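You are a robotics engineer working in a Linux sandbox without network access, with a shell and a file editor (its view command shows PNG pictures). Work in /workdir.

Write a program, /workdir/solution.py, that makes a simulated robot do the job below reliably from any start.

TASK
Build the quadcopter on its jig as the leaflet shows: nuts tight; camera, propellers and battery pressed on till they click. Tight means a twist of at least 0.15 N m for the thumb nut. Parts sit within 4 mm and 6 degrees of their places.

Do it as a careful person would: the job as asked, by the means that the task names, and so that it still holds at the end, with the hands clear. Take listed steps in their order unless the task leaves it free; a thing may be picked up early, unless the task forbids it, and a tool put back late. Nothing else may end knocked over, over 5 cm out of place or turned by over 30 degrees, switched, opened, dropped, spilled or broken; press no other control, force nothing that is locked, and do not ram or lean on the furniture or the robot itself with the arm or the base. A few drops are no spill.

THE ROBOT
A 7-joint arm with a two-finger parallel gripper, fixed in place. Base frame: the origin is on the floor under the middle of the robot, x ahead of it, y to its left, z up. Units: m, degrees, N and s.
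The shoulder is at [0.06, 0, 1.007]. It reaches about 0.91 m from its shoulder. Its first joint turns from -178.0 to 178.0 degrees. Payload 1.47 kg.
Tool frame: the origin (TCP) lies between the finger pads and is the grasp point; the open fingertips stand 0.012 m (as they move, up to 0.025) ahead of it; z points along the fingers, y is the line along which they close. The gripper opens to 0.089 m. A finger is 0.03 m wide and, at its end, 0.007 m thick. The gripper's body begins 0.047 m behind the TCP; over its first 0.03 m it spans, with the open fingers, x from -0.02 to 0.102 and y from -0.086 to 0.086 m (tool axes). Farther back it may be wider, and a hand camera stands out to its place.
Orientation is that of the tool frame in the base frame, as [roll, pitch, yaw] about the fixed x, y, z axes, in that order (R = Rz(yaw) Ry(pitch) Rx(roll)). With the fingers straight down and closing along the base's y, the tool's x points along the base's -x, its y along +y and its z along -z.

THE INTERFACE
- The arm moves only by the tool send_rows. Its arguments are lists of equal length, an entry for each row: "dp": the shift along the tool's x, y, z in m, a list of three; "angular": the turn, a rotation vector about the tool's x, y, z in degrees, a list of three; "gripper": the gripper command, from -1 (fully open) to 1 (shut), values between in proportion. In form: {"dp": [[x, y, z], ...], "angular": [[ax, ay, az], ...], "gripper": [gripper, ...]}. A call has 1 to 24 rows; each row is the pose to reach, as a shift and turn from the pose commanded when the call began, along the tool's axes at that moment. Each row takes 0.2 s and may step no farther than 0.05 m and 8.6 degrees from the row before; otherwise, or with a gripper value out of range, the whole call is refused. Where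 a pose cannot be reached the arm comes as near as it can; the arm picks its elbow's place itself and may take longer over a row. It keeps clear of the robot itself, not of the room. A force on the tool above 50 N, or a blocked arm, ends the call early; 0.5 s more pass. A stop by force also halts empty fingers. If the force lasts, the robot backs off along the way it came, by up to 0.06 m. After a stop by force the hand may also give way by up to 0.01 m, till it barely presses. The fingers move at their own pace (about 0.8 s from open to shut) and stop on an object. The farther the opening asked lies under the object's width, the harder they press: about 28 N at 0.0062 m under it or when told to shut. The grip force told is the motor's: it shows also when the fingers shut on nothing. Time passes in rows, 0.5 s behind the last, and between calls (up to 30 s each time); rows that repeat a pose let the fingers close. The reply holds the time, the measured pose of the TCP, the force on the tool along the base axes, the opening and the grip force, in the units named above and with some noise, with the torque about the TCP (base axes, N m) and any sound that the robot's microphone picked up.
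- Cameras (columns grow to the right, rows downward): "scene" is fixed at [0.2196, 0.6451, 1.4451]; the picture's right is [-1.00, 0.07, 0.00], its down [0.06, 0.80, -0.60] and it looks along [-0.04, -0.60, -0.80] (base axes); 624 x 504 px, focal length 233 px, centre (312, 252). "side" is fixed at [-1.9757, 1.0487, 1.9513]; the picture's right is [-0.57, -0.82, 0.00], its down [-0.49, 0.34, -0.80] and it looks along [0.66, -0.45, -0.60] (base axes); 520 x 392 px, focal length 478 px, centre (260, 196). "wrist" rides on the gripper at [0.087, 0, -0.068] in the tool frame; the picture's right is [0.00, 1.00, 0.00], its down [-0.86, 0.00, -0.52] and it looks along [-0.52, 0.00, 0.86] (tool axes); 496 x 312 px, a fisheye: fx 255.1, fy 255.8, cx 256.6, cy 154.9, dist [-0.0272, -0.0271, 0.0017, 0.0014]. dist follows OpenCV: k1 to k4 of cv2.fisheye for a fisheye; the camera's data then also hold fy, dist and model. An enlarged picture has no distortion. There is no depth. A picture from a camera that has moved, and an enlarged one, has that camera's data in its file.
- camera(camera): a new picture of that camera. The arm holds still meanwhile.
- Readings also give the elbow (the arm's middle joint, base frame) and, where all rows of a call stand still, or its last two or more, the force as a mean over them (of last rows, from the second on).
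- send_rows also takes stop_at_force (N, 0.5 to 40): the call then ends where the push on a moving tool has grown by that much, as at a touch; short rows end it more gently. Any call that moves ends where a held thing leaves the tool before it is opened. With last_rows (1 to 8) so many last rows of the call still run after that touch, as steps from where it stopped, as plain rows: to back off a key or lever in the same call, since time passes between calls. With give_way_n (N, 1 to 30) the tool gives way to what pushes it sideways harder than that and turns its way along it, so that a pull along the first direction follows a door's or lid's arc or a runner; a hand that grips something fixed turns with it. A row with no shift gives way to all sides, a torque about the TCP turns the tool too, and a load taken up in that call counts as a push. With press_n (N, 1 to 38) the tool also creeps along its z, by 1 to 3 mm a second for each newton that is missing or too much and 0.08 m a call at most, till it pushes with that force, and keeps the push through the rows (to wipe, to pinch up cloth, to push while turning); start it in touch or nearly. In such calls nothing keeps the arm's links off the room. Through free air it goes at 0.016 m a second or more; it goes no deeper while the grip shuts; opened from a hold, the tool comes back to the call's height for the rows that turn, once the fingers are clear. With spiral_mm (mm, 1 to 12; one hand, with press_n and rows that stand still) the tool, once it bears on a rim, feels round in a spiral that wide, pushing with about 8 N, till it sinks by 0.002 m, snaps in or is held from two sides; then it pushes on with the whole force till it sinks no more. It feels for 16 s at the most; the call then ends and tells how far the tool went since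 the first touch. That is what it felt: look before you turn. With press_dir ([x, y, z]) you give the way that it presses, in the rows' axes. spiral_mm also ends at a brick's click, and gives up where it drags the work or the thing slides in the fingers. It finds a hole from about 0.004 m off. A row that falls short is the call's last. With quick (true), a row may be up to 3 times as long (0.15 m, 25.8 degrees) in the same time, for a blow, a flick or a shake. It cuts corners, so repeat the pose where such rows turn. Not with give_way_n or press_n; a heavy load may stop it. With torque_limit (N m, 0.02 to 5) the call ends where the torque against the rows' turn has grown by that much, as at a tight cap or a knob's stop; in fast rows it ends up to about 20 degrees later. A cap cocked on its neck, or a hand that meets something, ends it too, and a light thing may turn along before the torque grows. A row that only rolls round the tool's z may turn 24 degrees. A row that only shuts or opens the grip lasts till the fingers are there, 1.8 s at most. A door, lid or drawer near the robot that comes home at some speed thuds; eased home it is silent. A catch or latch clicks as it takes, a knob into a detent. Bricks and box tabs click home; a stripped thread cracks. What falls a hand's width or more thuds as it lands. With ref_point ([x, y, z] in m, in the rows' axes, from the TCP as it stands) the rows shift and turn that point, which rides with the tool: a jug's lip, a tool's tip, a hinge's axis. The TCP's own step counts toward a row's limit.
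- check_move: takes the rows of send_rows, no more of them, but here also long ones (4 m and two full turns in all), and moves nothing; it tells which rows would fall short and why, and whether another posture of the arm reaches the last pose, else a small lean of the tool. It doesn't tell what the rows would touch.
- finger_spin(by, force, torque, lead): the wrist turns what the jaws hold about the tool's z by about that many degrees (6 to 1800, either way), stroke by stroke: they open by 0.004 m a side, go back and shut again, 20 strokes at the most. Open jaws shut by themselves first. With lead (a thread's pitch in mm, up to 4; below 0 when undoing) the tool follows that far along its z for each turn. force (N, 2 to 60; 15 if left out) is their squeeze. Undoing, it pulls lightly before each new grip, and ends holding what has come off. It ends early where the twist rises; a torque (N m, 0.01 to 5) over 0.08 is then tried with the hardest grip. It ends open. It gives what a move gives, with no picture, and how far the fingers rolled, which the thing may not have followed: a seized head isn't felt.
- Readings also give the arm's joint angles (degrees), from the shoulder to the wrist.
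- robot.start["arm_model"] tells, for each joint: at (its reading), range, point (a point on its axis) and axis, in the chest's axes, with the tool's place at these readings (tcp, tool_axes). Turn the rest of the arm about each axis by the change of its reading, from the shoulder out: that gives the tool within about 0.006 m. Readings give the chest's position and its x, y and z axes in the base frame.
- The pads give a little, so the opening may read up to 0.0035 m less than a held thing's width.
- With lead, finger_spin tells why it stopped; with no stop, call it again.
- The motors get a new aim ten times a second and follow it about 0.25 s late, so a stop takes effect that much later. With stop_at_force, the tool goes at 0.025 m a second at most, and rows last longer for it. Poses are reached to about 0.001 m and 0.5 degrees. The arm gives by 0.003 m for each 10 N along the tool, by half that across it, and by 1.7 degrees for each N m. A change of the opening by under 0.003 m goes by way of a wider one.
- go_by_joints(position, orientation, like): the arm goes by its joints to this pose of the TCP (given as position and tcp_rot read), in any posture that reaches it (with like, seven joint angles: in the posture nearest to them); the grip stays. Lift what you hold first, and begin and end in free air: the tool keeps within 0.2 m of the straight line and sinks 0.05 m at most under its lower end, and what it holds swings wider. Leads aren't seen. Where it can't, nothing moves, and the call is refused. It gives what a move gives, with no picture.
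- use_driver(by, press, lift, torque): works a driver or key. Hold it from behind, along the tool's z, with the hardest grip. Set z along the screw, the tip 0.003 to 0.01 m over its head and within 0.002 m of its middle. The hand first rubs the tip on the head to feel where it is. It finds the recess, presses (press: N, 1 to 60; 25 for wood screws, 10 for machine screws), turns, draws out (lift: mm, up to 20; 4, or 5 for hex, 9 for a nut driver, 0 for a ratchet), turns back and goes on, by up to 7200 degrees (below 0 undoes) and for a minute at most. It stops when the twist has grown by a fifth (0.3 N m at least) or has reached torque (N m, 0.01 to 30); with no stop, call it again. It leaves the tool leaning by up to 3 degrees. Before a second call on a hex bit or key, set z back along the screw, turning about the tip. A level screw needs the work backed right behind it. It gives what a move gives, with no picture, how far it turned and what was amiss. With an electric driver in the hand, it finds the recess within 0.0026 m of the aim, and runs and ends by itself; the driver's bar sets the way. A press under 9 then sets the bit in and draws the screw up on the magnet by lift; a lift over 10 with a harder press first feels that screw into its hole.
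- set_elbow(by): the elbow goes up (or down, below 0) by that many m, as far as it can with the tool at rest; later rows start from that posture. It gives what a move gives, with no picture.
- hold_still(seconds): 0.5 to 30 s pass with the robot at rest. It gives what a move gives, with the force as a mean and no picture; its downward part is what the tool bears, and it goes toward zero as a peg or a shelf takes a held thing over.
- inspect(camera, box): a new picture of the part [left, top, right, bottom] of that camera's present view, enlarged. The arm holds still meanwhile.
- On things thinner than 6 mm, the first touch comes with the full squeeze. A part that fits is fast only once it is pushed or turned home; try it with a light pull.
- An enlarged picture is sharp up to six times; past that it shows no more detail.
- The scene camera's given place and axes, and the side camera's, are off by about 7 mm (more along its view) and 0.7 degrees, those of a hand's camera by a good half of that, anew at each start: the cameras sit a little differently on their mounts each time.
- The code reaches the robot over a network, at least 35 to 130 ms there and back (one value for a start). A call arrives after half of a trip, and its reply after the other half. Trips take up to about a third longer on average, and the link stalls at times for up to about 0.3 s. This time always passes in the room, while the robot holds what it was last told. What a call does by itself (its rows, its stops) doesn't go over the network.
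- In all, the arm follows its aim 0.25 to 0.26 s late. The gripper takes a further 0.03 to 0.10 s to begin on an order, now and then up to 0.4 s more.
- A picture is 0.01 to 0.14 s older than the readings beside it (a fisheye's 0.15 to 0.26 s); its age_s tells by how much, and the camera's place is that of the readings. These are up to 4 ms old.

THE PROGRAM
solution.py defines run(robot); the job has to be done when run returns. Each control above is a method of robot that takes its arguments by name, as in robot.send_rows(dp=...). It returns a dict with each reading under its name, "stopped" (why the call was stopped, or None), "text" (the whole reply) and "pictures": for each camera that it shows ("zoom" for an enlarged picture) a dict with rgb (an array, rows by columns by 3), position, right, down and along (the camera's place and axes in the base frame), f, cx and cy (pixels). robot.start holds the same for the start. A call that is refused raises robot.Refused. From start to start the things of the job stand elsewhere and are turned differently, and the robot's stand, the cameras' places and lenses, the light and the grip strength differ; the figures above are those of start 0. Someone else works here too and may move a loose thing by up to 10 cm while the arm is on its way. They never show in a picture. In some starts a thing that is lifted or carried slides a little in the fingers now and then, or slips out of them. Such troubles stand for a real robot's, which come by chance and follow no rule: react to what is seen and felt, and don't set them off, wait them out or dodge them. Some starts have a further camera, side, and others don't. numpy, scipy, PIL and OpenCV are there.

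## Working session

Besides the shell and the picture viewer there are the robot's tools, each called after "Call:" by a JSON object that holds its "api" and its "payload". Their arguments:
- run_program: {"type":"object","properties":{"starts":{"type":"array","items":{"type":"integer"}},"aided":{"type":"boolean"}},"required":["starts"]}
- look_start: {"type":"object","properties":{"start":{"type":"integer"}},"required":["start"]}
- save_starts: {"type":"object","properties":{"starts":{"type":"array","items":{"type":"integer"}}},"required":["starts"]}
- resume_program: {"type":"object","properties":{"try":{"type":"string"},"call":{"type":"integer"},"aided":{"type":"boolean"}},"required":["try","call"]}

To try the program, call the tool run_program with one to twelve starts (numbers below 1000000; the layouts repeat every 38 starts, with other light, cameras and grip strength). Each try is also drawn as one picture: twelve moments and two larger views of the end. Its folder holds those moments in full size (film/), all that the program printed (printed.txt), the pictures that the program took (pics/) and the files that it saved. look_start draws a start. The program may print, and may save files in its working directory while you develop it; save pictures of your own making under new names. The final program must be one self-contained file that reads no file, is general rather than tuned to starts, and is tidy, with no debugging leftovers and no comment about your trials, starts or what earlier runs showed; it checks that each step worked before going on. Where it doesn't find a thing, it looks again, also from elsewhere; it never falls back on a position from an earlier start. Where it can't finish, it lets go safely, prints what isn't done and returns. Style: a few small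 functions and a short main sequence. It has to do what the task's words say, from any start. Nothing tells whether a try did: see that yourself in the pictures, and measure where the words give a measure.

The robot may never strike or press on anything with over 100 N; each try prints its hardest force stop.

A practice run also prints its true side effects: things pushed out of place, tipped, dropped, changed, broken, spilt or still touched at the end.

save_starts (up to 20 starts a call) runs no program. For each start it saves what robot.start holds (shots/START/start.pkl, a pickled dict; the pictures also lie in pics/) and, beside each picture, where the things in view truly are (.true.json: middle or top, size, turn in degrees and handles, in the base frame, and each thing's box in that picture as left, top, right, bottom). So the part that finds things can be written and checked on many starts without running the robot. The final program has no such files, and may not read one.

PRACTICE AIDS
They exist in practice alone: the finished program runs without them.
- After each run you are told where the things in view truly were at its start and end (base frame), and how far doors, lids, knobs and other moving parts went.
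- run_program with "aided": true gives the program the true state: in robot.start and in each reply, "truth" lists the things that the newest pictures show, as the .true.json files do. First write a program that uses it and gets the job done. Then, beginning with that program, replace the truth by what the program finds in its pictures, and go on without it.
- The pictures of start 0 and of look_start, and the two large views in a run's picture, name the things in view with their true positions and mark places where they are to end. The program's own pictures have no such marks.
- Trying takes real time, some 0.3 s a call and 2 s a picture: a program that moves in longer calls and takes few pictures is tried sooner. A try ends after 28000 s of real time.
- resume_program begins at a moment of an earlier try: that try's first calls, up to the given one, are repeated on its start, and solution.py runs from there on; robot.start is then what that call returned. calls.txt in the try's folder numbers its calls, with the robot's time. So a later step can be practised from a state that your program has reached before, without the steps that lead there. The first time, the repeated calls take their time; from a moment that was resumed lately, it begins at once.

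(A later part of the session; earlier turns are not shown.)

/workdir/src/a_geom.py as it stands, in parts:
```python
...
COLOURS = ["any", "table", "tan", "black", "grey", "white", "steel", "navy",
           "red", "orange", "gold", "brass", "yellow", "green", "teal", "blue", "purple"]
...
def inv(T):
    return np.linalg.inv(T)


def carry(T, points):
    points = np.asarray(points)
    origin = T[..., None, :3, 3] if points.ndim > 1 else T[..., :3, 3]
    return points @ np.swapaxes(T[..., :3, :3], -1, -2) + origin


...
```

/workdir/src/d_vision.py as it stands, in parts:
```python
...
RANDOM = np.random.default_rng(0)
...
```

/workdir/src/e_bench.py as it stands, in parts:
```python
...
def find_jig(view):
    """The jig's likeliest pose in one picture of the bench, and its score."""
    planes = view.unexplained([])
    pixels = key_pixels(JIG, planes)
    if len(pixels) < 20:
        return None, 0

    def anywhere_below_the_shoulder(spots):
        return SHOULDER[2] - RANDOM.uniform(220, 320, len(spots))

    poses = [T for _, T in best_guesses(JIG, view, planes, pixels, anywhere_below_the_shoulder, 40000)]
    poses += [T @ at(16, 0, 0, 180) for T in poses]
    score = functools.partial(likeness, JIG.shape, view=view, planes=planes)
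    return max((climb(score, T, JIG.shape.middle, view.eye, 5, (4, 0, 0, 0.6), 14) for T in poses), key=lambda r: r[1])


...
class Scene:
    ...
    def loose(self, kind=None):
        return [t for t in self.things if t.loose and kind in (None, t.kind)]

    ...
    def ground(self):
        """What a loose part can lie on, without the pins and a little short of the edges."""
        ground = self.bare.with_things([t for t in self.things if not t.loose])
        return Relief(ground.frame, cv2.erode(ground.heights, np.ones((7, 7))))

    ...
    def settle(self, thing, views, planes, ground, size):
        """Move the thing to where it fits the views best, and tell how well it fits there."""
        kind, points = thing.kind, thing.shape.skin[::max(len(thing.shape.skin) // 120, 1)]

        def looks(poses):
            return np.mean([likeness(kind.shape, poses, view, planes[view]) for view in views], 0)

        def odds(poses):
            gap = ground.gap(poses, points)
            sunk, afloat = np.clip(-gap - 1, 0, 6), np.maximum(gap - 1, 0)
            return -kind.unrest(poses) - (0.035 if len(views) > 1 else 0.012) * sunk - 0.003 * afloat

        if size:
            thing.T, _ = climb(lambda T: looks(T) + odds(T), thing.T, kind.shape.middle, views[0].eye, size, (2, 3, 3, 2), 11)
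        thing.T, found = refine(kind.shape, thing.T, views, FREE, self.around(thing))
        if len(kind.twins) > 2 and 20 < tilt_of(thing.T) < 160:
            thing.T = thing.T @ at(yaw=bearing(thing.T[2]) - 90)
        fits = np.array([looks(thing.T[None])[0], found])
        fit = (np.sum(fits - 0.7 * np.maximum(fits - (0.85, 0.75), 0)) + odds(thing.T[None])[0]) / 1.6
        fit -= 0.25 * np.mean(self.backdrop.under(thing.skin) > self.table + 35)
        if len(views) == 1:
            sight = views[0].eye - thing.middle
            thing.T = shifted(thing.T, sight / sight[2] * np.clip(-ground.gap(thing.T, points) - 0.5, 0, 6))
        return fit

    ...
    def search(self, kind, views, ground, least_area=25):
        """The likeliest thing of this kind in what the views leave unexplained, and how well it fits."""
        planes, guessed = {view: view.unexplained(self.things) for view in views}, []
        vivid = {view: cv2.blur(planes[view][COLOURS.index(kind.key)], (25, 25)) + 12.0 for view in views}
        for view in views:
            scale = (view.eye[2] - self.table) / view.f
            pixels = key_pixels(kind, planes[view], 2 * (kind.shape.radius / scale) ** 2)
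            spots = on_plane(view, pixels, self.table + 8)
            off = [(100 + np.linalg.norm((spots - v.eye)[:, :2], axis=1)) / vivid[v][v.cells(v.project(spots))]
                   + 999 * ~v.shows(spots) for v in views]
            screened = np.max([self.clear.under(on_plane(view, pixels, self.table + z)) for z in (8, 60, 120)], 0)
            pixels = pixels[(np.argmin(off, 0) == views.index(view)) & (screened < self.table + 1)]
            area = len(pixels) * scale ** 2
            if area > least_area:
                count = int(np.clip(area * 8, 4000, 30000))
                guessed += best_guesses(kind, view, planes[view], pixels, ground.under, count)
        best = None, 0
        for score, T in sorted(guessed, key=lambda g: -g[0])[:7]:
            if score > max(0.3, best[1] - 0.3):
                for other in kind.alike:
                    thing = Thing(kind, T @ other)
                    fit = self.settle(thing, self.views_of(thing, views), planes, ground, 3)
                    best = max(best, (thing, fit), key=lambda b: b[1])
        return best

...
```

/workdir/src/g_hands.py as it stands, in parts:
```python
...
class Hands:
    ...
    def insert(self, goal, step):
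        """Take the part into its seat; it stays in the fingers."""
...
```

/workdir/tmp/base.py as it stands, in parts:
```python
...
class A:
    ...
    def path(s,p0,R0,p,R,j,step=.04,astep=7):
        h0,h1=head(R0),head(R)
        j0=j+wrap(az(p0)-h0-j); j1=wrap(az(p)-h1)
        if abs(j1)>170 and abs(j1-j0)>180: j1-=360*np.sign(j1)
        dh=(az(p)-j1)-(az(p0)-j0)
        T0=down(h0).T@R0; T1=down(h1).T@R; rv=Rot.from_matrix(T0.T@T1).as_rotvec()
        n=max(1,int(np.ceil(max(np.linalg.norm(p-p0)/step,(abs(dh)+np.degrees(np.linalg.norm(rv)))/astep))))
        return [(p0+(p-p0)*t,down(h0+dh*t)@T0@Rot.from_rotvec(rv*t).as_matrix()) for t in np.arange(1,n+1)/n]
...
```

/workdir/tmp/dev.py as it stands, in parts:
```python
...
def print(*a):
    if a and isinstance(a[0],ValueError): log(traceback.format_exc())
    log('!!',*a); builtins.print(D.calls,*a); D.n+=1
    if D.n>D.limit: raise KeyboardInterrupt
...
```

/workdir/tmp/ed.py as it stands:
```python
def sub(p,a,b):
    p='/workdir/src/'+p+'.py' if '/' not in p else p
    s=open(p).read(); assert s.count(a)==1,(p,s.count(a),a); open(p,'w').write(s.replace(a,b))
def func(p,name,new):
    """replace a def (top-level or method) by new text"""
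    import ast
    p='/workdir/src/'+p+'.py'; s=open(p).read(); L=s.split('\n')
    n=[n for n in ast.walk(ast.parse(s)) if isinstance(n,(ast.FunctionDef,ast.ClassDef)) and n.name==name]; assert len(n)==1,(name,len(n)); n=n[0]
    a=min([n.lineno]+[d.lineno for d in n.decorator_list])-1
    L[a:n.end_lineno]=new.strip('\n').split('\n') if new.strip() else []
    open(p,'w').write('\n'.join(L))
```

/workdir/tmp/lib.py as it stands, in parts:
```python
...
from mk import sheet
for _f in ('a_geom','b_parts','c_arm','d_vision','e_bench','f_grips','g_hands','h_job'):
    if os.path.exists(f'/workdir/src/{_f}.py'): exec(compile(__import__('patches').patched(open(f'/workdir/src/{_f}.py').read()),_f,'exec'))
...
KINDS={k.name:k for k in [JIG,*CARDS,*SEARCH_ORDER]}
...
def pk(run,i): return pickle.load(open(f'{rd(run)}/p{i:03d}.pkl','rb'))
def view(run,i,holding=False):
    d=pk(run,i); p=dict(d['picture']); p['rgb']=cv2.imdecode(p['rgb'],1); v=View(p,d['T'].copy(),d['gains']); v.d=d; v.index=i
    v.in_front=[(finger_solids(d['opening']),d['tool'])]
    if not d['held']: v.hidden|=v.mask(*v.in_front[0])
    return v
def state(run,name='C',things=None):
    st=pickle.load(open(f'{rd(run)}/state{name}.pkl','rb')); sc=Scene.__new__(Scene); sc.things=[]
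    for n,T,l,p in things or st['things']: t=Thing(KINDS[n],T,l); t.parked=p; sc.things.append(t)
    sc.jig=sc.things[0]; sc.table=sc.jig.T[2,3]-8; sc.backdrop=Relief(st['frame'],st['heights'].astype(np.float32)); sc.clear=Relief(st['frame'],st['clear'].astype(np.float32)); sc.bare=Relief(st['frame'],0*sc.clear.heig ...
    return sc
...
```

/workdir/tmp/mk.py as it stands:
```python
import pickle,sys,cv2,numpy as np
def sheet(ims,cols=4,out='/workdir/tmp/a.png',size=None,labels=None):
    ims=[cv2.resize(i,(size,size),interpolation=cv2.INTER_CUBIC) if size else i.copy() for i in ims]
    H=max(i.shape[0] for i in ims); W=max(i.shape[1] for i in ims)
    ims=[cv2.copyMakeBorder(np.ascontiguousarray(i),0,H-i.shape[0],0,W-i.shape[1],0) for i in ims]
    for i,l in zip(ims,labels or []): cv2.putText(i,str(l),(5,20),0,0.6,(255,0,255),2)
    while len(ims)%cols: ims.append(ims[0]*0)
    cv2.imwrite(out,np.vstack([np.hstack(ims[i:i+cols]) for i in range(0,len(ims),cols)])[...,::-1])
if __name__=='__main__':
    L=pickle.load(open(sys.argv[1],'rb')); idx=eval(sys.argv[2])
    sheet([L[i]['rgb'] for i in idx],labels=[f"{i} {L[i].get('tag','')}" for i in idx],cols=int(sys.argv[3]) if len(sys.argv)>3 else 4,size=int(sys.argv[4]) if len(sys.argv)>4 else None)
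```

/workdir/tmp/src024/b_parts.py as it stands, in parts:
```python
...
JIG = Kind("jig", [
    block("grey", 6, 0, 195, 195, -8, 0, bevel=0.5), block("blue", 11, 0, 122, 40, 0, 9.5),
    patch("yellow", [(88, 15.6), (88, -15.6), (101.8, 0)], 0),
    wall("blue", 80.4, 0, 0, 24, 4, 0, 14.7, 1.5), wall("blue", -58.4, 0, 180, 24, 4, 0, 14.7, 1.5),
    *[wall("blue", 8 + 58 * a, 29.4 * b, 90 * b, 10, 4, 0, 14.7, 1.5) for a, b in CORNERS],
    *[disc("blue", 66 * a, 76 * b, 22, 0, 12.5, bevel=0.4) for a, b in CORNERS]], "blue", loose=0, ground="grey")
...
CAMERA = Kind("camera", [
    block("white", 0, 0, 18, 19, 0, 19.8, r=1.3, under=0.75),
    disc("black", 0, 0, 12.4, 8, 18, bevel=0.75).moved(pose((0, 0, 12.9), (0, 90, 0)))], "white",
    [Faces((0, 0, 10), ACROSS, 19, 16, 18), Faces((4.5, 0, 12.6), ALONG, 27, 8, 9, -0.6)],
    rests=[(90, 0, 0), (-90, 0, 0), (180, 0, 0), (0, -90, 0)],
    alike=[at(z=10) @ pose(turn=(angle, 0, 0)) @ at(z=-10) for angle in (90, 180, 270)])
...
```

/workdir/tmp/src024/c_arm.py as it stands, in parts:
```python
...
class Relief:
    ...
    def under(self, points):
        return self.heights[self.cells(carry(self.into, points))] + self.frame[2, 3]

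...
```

View /workdir/tmp/a.png

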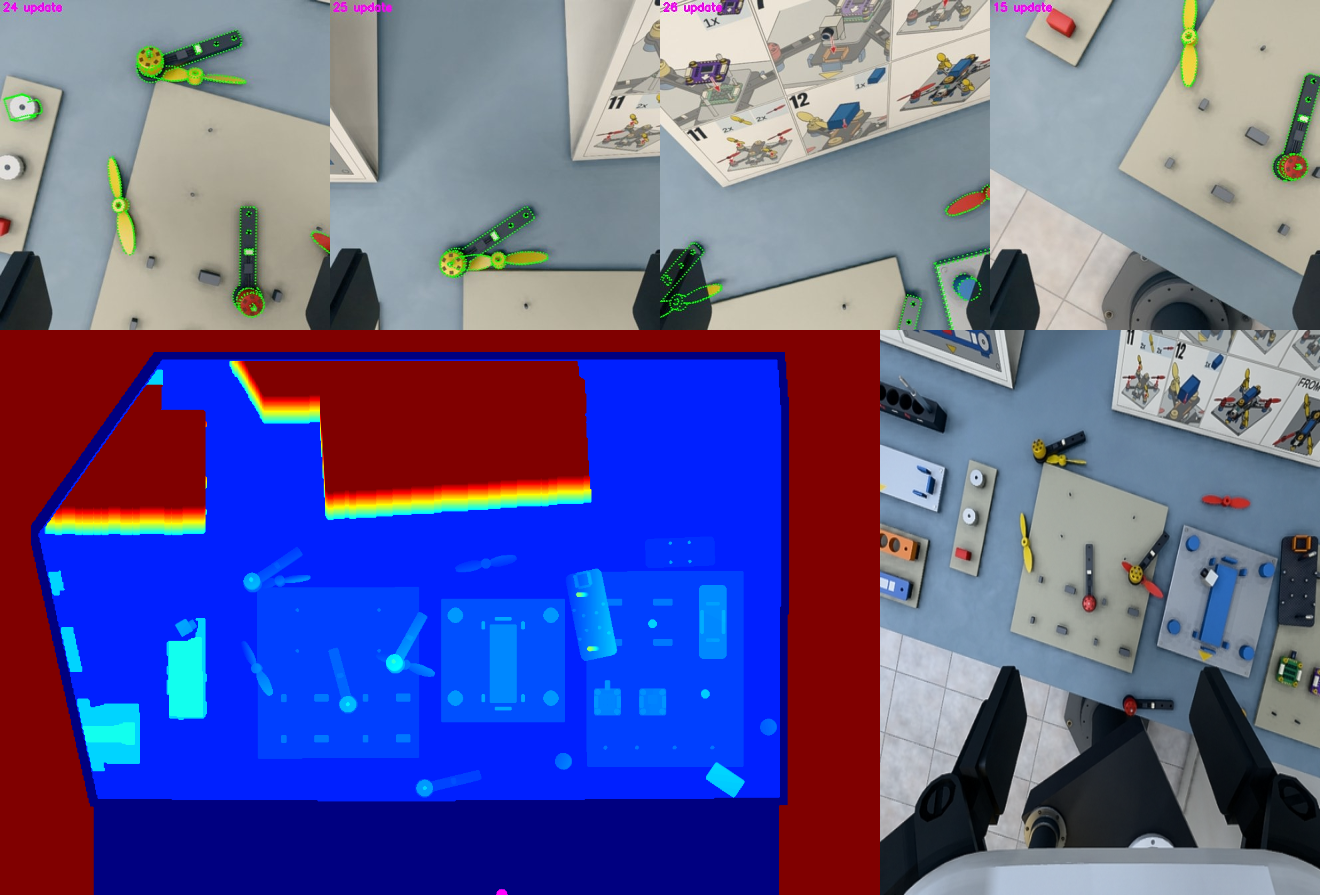

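```bash
cd /workdir && cat > tmp/t9.py <<'E'
import sys,glob,re; sys.path.insert(0,'/workdir/tmp')
from lib import *
cv2.setNumThreads(1); kind=KINDS[sys.argv[2]]; out=[]
for run in sorted(glob.glob('runs/02[0135]*'))[int(sys.argv[1])::2]:
    r=run[5:]
    if not os.path.exists(run+'/stateC.pkl'): continue
    sc=state(r,'C'); call=sc.st['call']; old=sc.loose(kind); sc.things=[t for t in sc.things if t not in old]
    if not old: continue
    true=carry(sc.jig.T,(-26,-37,10)) if r=='025_start79' and kind is CAMERA else old[0].middle
    ids=[i for i in range(3,40) if os.path.exists(f'{run}/p{i:03d}.pkl') and pk(r,i)['call']<=call]; m=pk(r,ids[-1])['mount']
    vs=[view(r,i) for i in [i for i in ids if np.abs(pk(r,i)['mount']-m).max()<1e-6][2:]]
    t0=time.time(); res=[sc.search(kind,vs,sc.ground()) for _ in range(3)]
    out.append('%s %s %s %.1fs'%(r,carry(inv(sc.jig.T),true)[:2].round(),' '.join('%s%.2f'%('' if t and np.linalg.norm((t.middle-true)[:2])<10 else 'X',f) for t,f in res),(time.time()-t0)/3))
print('\n'.join(out))
E
export OMP_NUM_THREADS=1 OPENBLAS_NUM_THREADS=1; (python tmp/t9.py 0 camera > tmp/o0.txt &  python tmp/t9.py 1 camera > tmp/o1.txt; wait); cat tmp/o0.txt tmp/o1.txt | sort > tmp/before.txt
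python - <<'E'
import sys; sys.path.insert(0,'tmp')
from ed import *
func('d_vision','key_pixels','''
def key_pixels(kind, planes, radius):
    """The pixels in patches of the kind's key colour, with large patches thinned out to what suits its radius in pixels.
    White is so common that it counts only near black."""
    def patches(colour, least, size):
        return cv2.morphologyEx((planes[COLOURS.index(colour)] > least).astype(np.uint8), cv2.MORPH_OPEN, np.ones((size, size)))

    mask = patches(kind.key, 140, 2)
    if kind.key == "white":
        mask &= cv2.distanceTransform(1 - patches("black", 180, 3), cv2.DIST_L2, 3) < radius
    _, labels, stats, _ = cv2.connectedComponentsWithStats(mask)
    return np.argwhere(mask * RANDOM.random(mask.shape) > np.maximum(1 - 2 * radius ** 2 / stats[labels, 4], 0))[:, ::-1]
''')
sub('e_bench',"key_pixels(JIG, planes)","key_pixels(JIG, planes, 1000)")
sub('e_bench',"key_pixels(kind, planes[view], 2 * (kind.shape.radius / scale) ** 2)","key_pixels(kind, planes[view], kind.shape.radius / scale)")
sub('e_bench',"fit -= 0.25 * np.mean(self.backdrop.under(thing.skin) > self.table + 35)","fit -= min(0.6 * np.mean(self.backdrop.under(thing.skin) > self.table + 35), 0.25)")
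E
(python tmp/t9.py 0 camera > tmp/o0.txt &  python tmp/t9.py 1 camera > tmp/o1.txt; wait); cat tmp/o0.txt tmp/o1.txt | sort | sed 's/.*\]//' | paste tmp/before.txt -
```

```text
020_start0 [-187.  270.] 0.93 0.93 0.93 2.6s	 0.93 0.93 0.93 2.7s
020_start1 [-35.  77.] 0.98 0.98 0.98 1.4s	 0.98 0.98 0.98 2.0s
020_start12 [166.  20.] 1.06 1.06 1.06 1.7s	 1.06 1.06 1.06 1.5s
020_start18 [149.  23.] 1.06 1.06 1.06 1.4s	 1.06 1.06 1.06 1.4s
020_start4 [-60. 425.] 1.03 1.03 1.03 1.4s	 1.03 1.03 1.03 1.3s
020_start5 [160.  62.] 0.94 0.94 0.94 2.2s	 0.94 0.94 0.94 2.1s
020_start6 [153.  88.] 1.00 1.01 1.00 2.3s	 1.00 1.00 1.00 2.2s
020_start7 [183. 286.] 0.94 0.94 0.94 2.1s	 0.94 0.94 0.94 2.2s
021_start40 [-44. 131.] 0.96 0.96 0.96 2.3s	 0.96 0.96 0.96 2.3s
021_start41 [-25. -37.] 0.85 X0.71 0.98 1.7s	 0.99 0.98 0.98 1.6s
021_start43 [161.  62.] 0.95 0.95 0.95 2.2s	 0.95 0.95 0.95 2.1s
021_start46 [-59. 155.] 0.98 0.98 0.98 2.1s	 0.98 0.98 0.98 1.9s
021_start47 [-176.  235.] 0.96 0.96 0.96 2.2s	 0.96 0.96 0.96 2.1s
021_start48 [-104.  412.] 0.96 0.96 0.96 2.4s	 0.96 0.96 0.96 2.2s
021_start49 [18. 56.] 0.90 0.90 0.90 2.4s	 0.91 0.91 0.90 2.9s
021_start51 [-256.  -33.] X0.83 X0.83 X0.93 3.0s	 X0.93 X0.93 X0.93 2.9s
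021_start53 [211. 153.] 1.05 1.05 1.05 0.9s	 1.05 1.05 1.05 1.1s
021_start57 [201. 185.] 1.04 1.04 1.04 1.4s	 1.04 1.04 1.04 1.3s
023_start20 [-143.   21.] 1.04 1.04 1.04 1.3s	 1.04 1.04 1.04 1.3s
023_start21 [-151.  226.] 0.95 0.95 0.95 2.9s	 0.95 0.95 0.95 2.9s
023_start22 [148.  13.] 1.07 1.07 1.07 1.3s	 1.07 1.07 1.07 1.2s
023_start23 [115. 387.] 0.83 0.77 0.82 1.8s	 X0.58 0.85 0.68 1.8s
023_start24 [-21. 421.] 0.99 0.99 0.99 2.2s	 1.05 0.99 0.99 2.0s
023_start25 [-21. 402.] 1.03 1.03 1.03 1.3s	 1.02 1.04 1.02 1.3s
023_start26 [ 22. 310.] 0.86 0.86 0.87 2.8s	 0.86 0.86 0.86 2.8s
023_start27 [169. 411.] 1.04 1.05 1.05 1.3s	 1.04 1.04 1.04 1.2s
023_start84 [-58. 155.] 0.96 0.97 0.97 2.5s	 0.96 0.96 0.97 2.5s
023_start85 [-176.  236.] 0.98 0.98 0.98 2.7s	 0.98 0.98 0.98 2.7s
025_start102 [ 21. 310.] 0.95 0.95 0.95 2.7s	 0.95 0.95 0.95 2.7s
025_start76 [-187.  270.] 1.00 1.00 1.00 2.1s	 1.00 1.00 1.00 2.0s
025_start77 [-35.  77.] 0.91 0.91 0.91 1.7s	 0.91 0.90 0.91 1.9s
025_start78 [-45. 131.] 0.95 0.95 0.95 2.3s	 0.95 0.95 0.95 2.3s
025_start79 [-26. -37.] 0.90 0.86 X0.72 2.0s	 0.89 0.86 0.86 1.9s
025_start80 [-59. 426.] 1.05 1.05 1.05 1.3s	 1.05 1.05 1.05 1.3s
025_start89 [-104.   75.] 0.79 0.78 0.89 2.5s	 0.89 0.89 0.81 2.5s
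025_start90 [193. 403.] 1.04 1.04 1.04 1.4s	 1.04 1.04 1.04 1.4s
025_start91 [211. 153.] 0.94 0.96 0.94 1.8s	 0.95 0.96 0.95 2.0s
025_start92 [-30. 407.] 1.04 1.04 1.04 2.1s	 1.04 1.04 1.04 1.9s
```

```bash
cd /workdir && ls && wc -l src/*.py && cat src/c_arm.py
```

```text
build.py
pics
runs
shots
solution.py
src
start0
tmp
   218 src/a_geom.py
   174 src/b_parts.py
   301 src/c_arm.py
   267 src/d_vision.py
   322 src/e_bench.py
   179 src/f_grips.py
   417 src/g_hands.py
   175 src/h_job.py
  2053 total


# ---------------------------------------------------------------- the arm and the room it has

SHOULDER = np.array([60.0, 0.0, 1007.0])
HAND_CAMERA = from_axes((0, 1, 0), (-0.856, 0, -0.517), (-0.517, 0, 0.856), (86.7, 0, -68.4))
FULL_OPEN = 89.0
NOTHING = np.zeros((0, 3))
# For both ends of a way: by what share the hand draws back toward the middle of the bench, and straightens up.
SHARES = (0, 0), (0.15, 0), (0.15, 0.4), (0.3, 0), (0.3, 0.7), (0.6, 0), (0.6, 1), (1, 1)
DRAW_BACKS = sorted(itertools.product(SHARES, repeat=2), key=np.sum) + [((0, 1), last) for last in SHARES]


class Trouble(Exception):
    """A step did not work out."""


def tip_reach(opening):
    """How far the fingertips stand ahead of the TCP; they swing on 55 mm links."""
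    return np.sqrt(55 ** 2 - (opening / 2 - 9) ** 2) - 30


def finger_boxes(opening):
    """The fingers and their links as (x0, x1, y0, y1, z0, z1) in the tool frame."""
    y, z = opening / 2, tip_reach(opening)
    one = [(-16, 16, y, y + 7, z - 15, z), (-16, 16, y, y + 13, z - 43, z - 15),
           (-20, 20, y, y + 19, z - 55, z - 43), (-20, 20, y, y + 38, -77, z - 55)]
    return one + [(x0, x1, -y1, -y0, z0, z1) for x0, x1, y0, y1, z0, z1 in one]


BODY_BOXES = [(-22, 22, -60, 60, -77, -47), (-38, 38, -60, 60, -135, -77), (70, 103, -18, 18, -105, -55),
              (-70, -38, -22, 22, -135, -85), (-50, 50, -50, 50, -185, -135), (-75, 75, -75, 75, -300, -185)]


def box_points(boxes, step):
    """Points on the leading faces and the long edges of boxes."""
    points = []
    for x0, x1, y0, y1, z0, z1 in boxes:
        def span(a, b, gap):
            return np.linspace(a, b, int((b - a) / gap) + 2)
        points += itertools.product(span(x0, x1, step), span(y0, y1, step), [z1])
        points += itertools.product((x0, x1), (y0, y1), span(z0, z1, 2 * step))
    return np.array(points)


@functools.lru_cache(64)
def finger_points(opening):
    boxes = finger_boxes(opening)
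    return np.vstack([box_points(boxes[::4], 3.6), box_points(boxes[1::4] + boxes[2::4] + boxes[3::4], 8)])


BODY_POINTS = np.vstack([box_points(BODY_BOXES[:4], 14), box_points(BODY_BOXES[4:], 80)])


def finger_solids(opening):
    return [Solid("hand", list(itertools.product(b[:2], b[2:4], b[4:]))) for b in finger_boxes(opening)]


def posture(T):
    """For tool poses, with the elbow up: whether they can be reached, the arm's stretch and its last joint.
    The tool may come in line with the forearm only at the far end of its reach, leaning straight outward."""
    z = T[..., :3, 2]
    flange = T[..., :3, 3] - 246.8 * z - SHOULDER
    forearm = out = unit(flange * [1, 1, 0])
    side = np.cross(UP, out)
    outward = (np.sum(flange * out, -1) > 600) & (np.abs(np.sum(z * side, -1)) < 0.1)
    for _ in range(4):
        ahead = unit(np.where(outward[..., None], np.cross(z, side), forearm - z * np.sum(forearm * z, -1, keepdims=True)))
        wrist = flange - 76 * ahead
        stretch = np.linalg.norm(wrist, axis=-1)
        bend = np.arccos(np.clip((351.2 ** 2 + stretch ** 2 - 297.7 ** 2) / (702.4 * stretch), -1, 1))
        rise = (np.arcsin(wrist[..., 2] / stretch) - bend - 0.2225)[..., None]
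        forearm = unit(wrist * [1, 1, 0]) * np.cos(rise) + UP * np.sin(rise)
    roll = np.degrees(np.arctan2(-np.sum(ahead * T[..., :3, 1], -1), np.sum(ahead * T[..., :3, 0], -1)))
    bent = (np.sum(forearm * z, -1) < 0.975) & (np.sum(ahead * out, -1) > 0.2)
    return (stretch < 640) & (stretch > 150) & (bent | outward), stretch, roll


def pointing_down(heading, lean=(0, 0, 0)):
    """The tool turned so that its camera stands out toward heading, then leaned by a rotation vector."""
    return pose(turn=lean) @ pose(turn=np.multiply.outer(heading, UP)) @ FLIP


def heading_and_lean(T):
    axis = np.cross(-UP, T[:3, 2])
    lean = unit(axis) * math.degrees(math.atan2(np.linalg.norm(axis), -T[2, 2]))
    return bearing((pose(turn=-lean) @ T)[:3, 0]), lean


def between(A, B, step=45.0, extra_turn=0, turn_step=7.5):
    """Poses from A (left out) to B, near enough to each other to be rows."""
    (h0, lean0), (h1, lean1) = heading_and_lean(A), heading_and_lean(B)
    turn = wrap(h1 - h0) + extra_turn
    count = max(np.linalg.norm(B[:3, 3] - A[:3, 3]) / step, math.hypot(turn, np.linalg.norm(lean1 - lean0)) / turn_step)
    t = np.linspace(0, 1, int(count) + 2)[1:]
    poses = pointing_down(h0 + turn * t, lean0 + np.outer(t, lean1 - lean0))
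    return list(shifted(poses, A[:3, 3] + np.outer(t, B[:3, 3] - A[:3, 3])))


class Relief:
    """The height of whatever stands in the room, on a millimetre grid that starts at the frame's origin."""

    def __init__(self, frame, heights):
        self.frame, self.heights, self.into = frame, heights, inv(frame)

    def cells(self, local):
        index = (local[..., :2] + 0.5).astype(np.int32)
        return tuple(np.clip(index[..., k], 0, self.heights.shape[k] - 1) for k in (0, 1))

    def with_things(self, things):
        heights = self.heights.copy()
        for thing in things:
            for area, top in solid_tops(thing.shape, (self.into @ thing.T).tobytes(), heights.shape):
                np.maximum(heights[area], top, out=heights[area])
        return Relief(self.frame, heights)

    def widened(self, by):
        return Relief(self.frame, cv2.dilate(self.heights, cv2.getStructuringElement(cv2.MORPH_ELLIPSE, (2 * by + 1,) * 2)))

    def under(self, points):
        return self.heights[self.cells(carry(self.into, points))] + self.frame[2, 3]

    def gap(self, poses, points):
        """The least height of the points over the relief, for each pose."""
        placed = carry((self.into @ poses).astype(np.float32), points.astype(np.float32))
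        return (placed[..., 2] - self.heights[self.cells(placed)]).min(-1)


class Room:
    """A relief with a narrow and a wide margin, and the middle of the bench top."""

    def __init__(self, relief, middle):
        self.near, self.wide, self.middle = relief.widened(1), relief.widened(10), middle

    def way_over(self, A, B, extra_turn, points):
        """Poses from A to B, lifted on ramps wherever the points would come too low; None if something tall is in the way."""
        poses = np.array([A, *between(A, B, 14, extra_turn, 2.5)])
        needs, every = np.maximum(9 - self.wide.gap(poses, points), 0), np.arange(len(poses))
        some = np.union1d(every[::3], every[-1:])
        lifts = (needs - 7 * np.maximum(np.abs(some[:, None] - every) - 4, 0)).max(1)
        return list(shifted(poses[some], np.outer(lifts, UP))) if needs.max() < 80 else None


@functools.lru_cache(96)
def solid_tops(shape, placement, size):
    """The grid area and the top surface of each of a shape's solids."""
    T, tops = np.frombuffer(placement).reshape(4, 4), []
    for solid in shape.solids:
        corners, planes = carry(T, solid.corners), solid.planes @ inv(T)
        low, high = (np.clip(c[:2], 0, size).astype(int) for c in (corners.min(0), corners.max(0) + 2))
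        x, y = np.ogrid[low[0]:high[0], low[1]:high[1]]
        top, bottom = corners[:, 2].max(), corners[:, 2].min()
        for a, b, c, d in planes:
            level = (0.3 * math.hypot(a, b) - d - a * x - b * y) / (c if abs(c) > 1e-6 else 1e-6)
            top, bottom = (np.minimum(top, level), bottom) if c > -1e-6 else (top, np.maximum(bottom, level))
        tops.append((np.s_[low[0]:high[0], low[1]:high[1]], np.where(top >= bottom, top, -999).astype(np.float32)))
    return tops


class Arm:
    """The robot's controls in millimetres and base-frame poses."""

    def __init__(self, robot):
        self.robot, self.lens = robot, robot.start["pictures"]["wrist"]
        self.grip, self.clicked = -1.0, False
        self.note(robot.start)
        self.mount = inv(self.T) @ camera_pose(self.lens)

    def note(self, reply, aim=None):
        """Take in a reply. Readings scatter about the commanded pose, so that is followed by a running average."""
        self.reply = reply
        self.T = pose(np.array(reply["position"]) * 1000,
                      Rotation.from_euler("xyz", reply["tcp_rot"], degrees=True).as_rotvec(degrees=True))
        self.opening, self.force = reply["opening"] * 1000, np.array(reply["ft_force"])
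        self.squeeze = reply["grip_force"]
        self.swivel, self.wrist, self.twist = reply["joint angles"][0], reply["joint angles"][6], reply["moment"][2]
        for sound in re.findall("snap|click|pop", " ".join(re.findall("heard: (.*)", reply["text"]))):
            self.clicked = sound != "pop"
        if aim is None or reply["stopped"] or distance(aim, self.T) > 2.5 or angle_between(aim, self.T) > 1.5:
            self.aim, self.doubt = self.T, 1.0
        elif aim is not self.aim:
            doubt = self.doubt + 0.08 + (distance(aim, self.aim) / 150) ** 2
            self.doubt, off = doubt / (1 + doubt), inv(aim) @ self.T
            self.aim = aim @ pose(self.doubt * off[:3, 3], min(self.doubt, 0.5) * turn_of(off))
        return reply["stopped"]

    def rows(self, poses, **options):
        """Send up to 24 poses as rows, and tell why the call stopped early, if it did."""
        steps = inv(self.aim) @ np.array(poses)
        reply = self.robot.send_rows(dp=(steps[:, :3, 3] / 1000).round(6).tolist(), angular=turn_of(steps).round(4).tolist(),
                                     gripper=[self.grip] * len(steps), **options)
        return self.note(reply, poses[-1])

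    def relax(self):
        """Give way to what pushes and twists the tool, by as much as the arm is bent by it."""
        if np.linalg.norm(self.force) > 2:
            self.line(shifted(turned(self.aim, 1.7 * self.twist), self.force / (6.7, 6.7, 3.3)))

    def roll(self, by, step, **options):
        """Turn about the fingers' axis, clockwise as seen along them."""
        angles = np.linspace(0, by, int(abs(by) / step) + 2)[1:]
        reply = self.robot.send_rows(dp=[[0, 0, 0]] * len(angles), angular=np.outer(angles, UP).round(3).tolist(),
                                     gripper=[self.grip] * len(angles), **options)
        return self.note(reply, None if options else self.aim @ at(yaw=by))

    def follow(self, poses, rest=0, **options):
        poses = list(poses) + [poses[-1]] * rest
        while poses:
            poses = between(self.aim, poses[0], 48)[:-1] + poses
            stopped = self.rows(poses[:22], **options)
            miss = distance(self.T, poses[:22][-1])
            poses = poses[22:]
            if stopped or miss > 15:
                return stopped or "out of reach"
        return None

    def line(self, T, step=45.0, rest=0, **options):
        return self.follow(between(self.aim, T, step), rest, **options)

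    def creep(self, T, stages=3, **options):
        """Go to a near pose in several calls, each of which takes out some of what the arm is off by."""
        for left in range(stages, 0, -1):
            stopped = self.line(shifted(T, (self.aim - T)[:3, 3] * (left - 1) / left), step=4, **options)
            if stopped:
                return stopped
        return None

    def aim_fingers(self, opening):
        self.grip = float(np.clip(1 - 2 * opening / FULL_OPEN, -1, 1))

    def fingers(self, opening):
        self.aim_fingers(opening)
        self.rows([self.aim] * 2)

    def route(self, goal, room, load=NOTHING, opening=None):
        """A low, free way to the goal, drawing back toward the middle of the bench if need be: its rise and its rest,
        on which the fingers may go to a new opening. None without one."""
        fingers = [finger_points(round(width))[::2] for width in np.linspace(self.opening, opening or self.opening, 3)]
        before, after, points = (np.vstack([BODY_POINTS, load[::2], *some]) for some in (fingers[:1], fingers[2:], fingers))

        def drawn_back(T, inward, straighten):
            heading, lean = heading_and_lean(T)
            T = shifted(pointing_down(heading, lean * (1 - straighten)), T[:3, 3] + (room.middle - T[:3, 3]) * [inward, inward, 0])
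            return shifted(T, UP * max(0, room.middle[2] + (40 if len(load) else 58) - carry(T, points)[:, 2].min()))

        for (first, last), extra in itertools.product(DRAW_BACKS, (0, -360, 360)):
            way = room.way_over(drawn_back(self.T, *first), drawn_back(goal, *last), extra, points)
            if way:
                rise, rest = between(self.T, way[0]), [T for pair in zip(way, [*way[1:], goal]) for T in between(*pair, 48, 0, 8)]
                fine, stretch, rolls = posture(np.array(rise + rest))
                rolls = np.unwrap(rolls, period=360)
                rolls += 360 * round((self.wrist - rolls[0]) / 360)
                if (np.abs(rolls).max() < max(186, abs(rolls[0]) + 3) and stretch.max() < 645
                        and (fine | (stretch > 600))[2:].all()
                        and (not first[0] or room.near.gap(np.array(between(self.T, way[0], 6, 0, 2)), before).min() > -1)
                        and (not last[0] or room.near.gap(np.array(between(way[-1], goal, 6, 0, 2)), after).min() > -1)):
                    return rise, rest
        return None

    def travel(self, goal, room, load=NOTHING, opening=None):
        """Go to the goal over whatever is in the way; the fingers change their opening only once they are clear."""
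        if abs(self.swivel) > (160 if len(load) else 135):
            self.line(shifted(self.T, 110 * UP))
            self.unfold(shifted(pointing_down(bearing(room.middle - SHOULDER)), room.middle + 330 * UP))
        way = self.route(goal, room, load, opening)
        if not way:
            raise Trouble("there is no free way for the arm")
        rise, rest = way
        if opening:
            if abs(opening - self.opening) > 3 and distance(rise[-1], self.T) > 2:
                self.follow(rise)
            self.aim_fingers(opening)
            rise = rise[-1:]
        stopped = self.follow(rise + rest, rest=2)
        if stopped:
            raise Trouble(f"the arm did not get to its goal: {stopped}")
        elbow, wrist = np.array(self.reply["elbow"]) * 1000 - SHOULDER, carry(self.T, (0, 0, -247)) - SHOULDER
        if abs(np.cross(unit(wrist * [1, 1, 0]), elbow)[2]) > 110 and abs(posture(self.T)[2]) < 165:
            self.note(self.robot.set_elbow(by=0.3))
            self.line(goal, rest=2)

    def unfold(self, goal):
        """Go to a goal high over the bench, and take the posture with the elbow up there."""
        self.line(shifted(self.T, goal[:3, 3] - self.T[:3, 3]))
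        like = [bearing(goal[:3, 3] - SHOULDER), -15, 0, 115, 0, 75, posture(goal)[2]]
        self.note(self.robot.go_by_joints(position=(goal[:3, 3] / 1000).tolist(), like=np.array(like).tolist(),
                                          orientation=Rotation.from_matrix(goal[:3, :3]).as_euler("xyz", degrees=True).tolist()))
        self.line(goal, rest=2)

    def picture(self, points):
        """An enlarged picture from the hand camera that takes in these points, as far as it sees them."""
        seen = carry(inv(self.T @ self.mount), points)
        seen = seen[:, :2] / np.maximum(seen[:, 2:], 10)
        middle, half = (seen.min(0) + seen.max(0)) / 2, np.ptp(seen, axis=0).max() / 2
        lens = self.lens
        matrix = np.array([[lens["f"], 0, lens["cx"]], [0, lens["fy"], lens["cy"]], [0, 0, 1]])
        corners = middle + half * np.array([[[-1, -1], [-1, 1], [1, -1], [1, 1.0]]])
        u, v = cv2.fisheye.distortPoints(corners, matrix, np.array(lens["dist"]))[0].T
        rows, columns = lens["rgb"].shape[:2]
        box = np.clip([u[:2].max(), v[::2].max(), u[2:].min() + 1, v[1::2].min() + 1], 0, [columns, rows] * 2)
        return self.robot.inspect(camera="wrist", box=[int(b) for b in box])["pictures"]["zoom"]
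```

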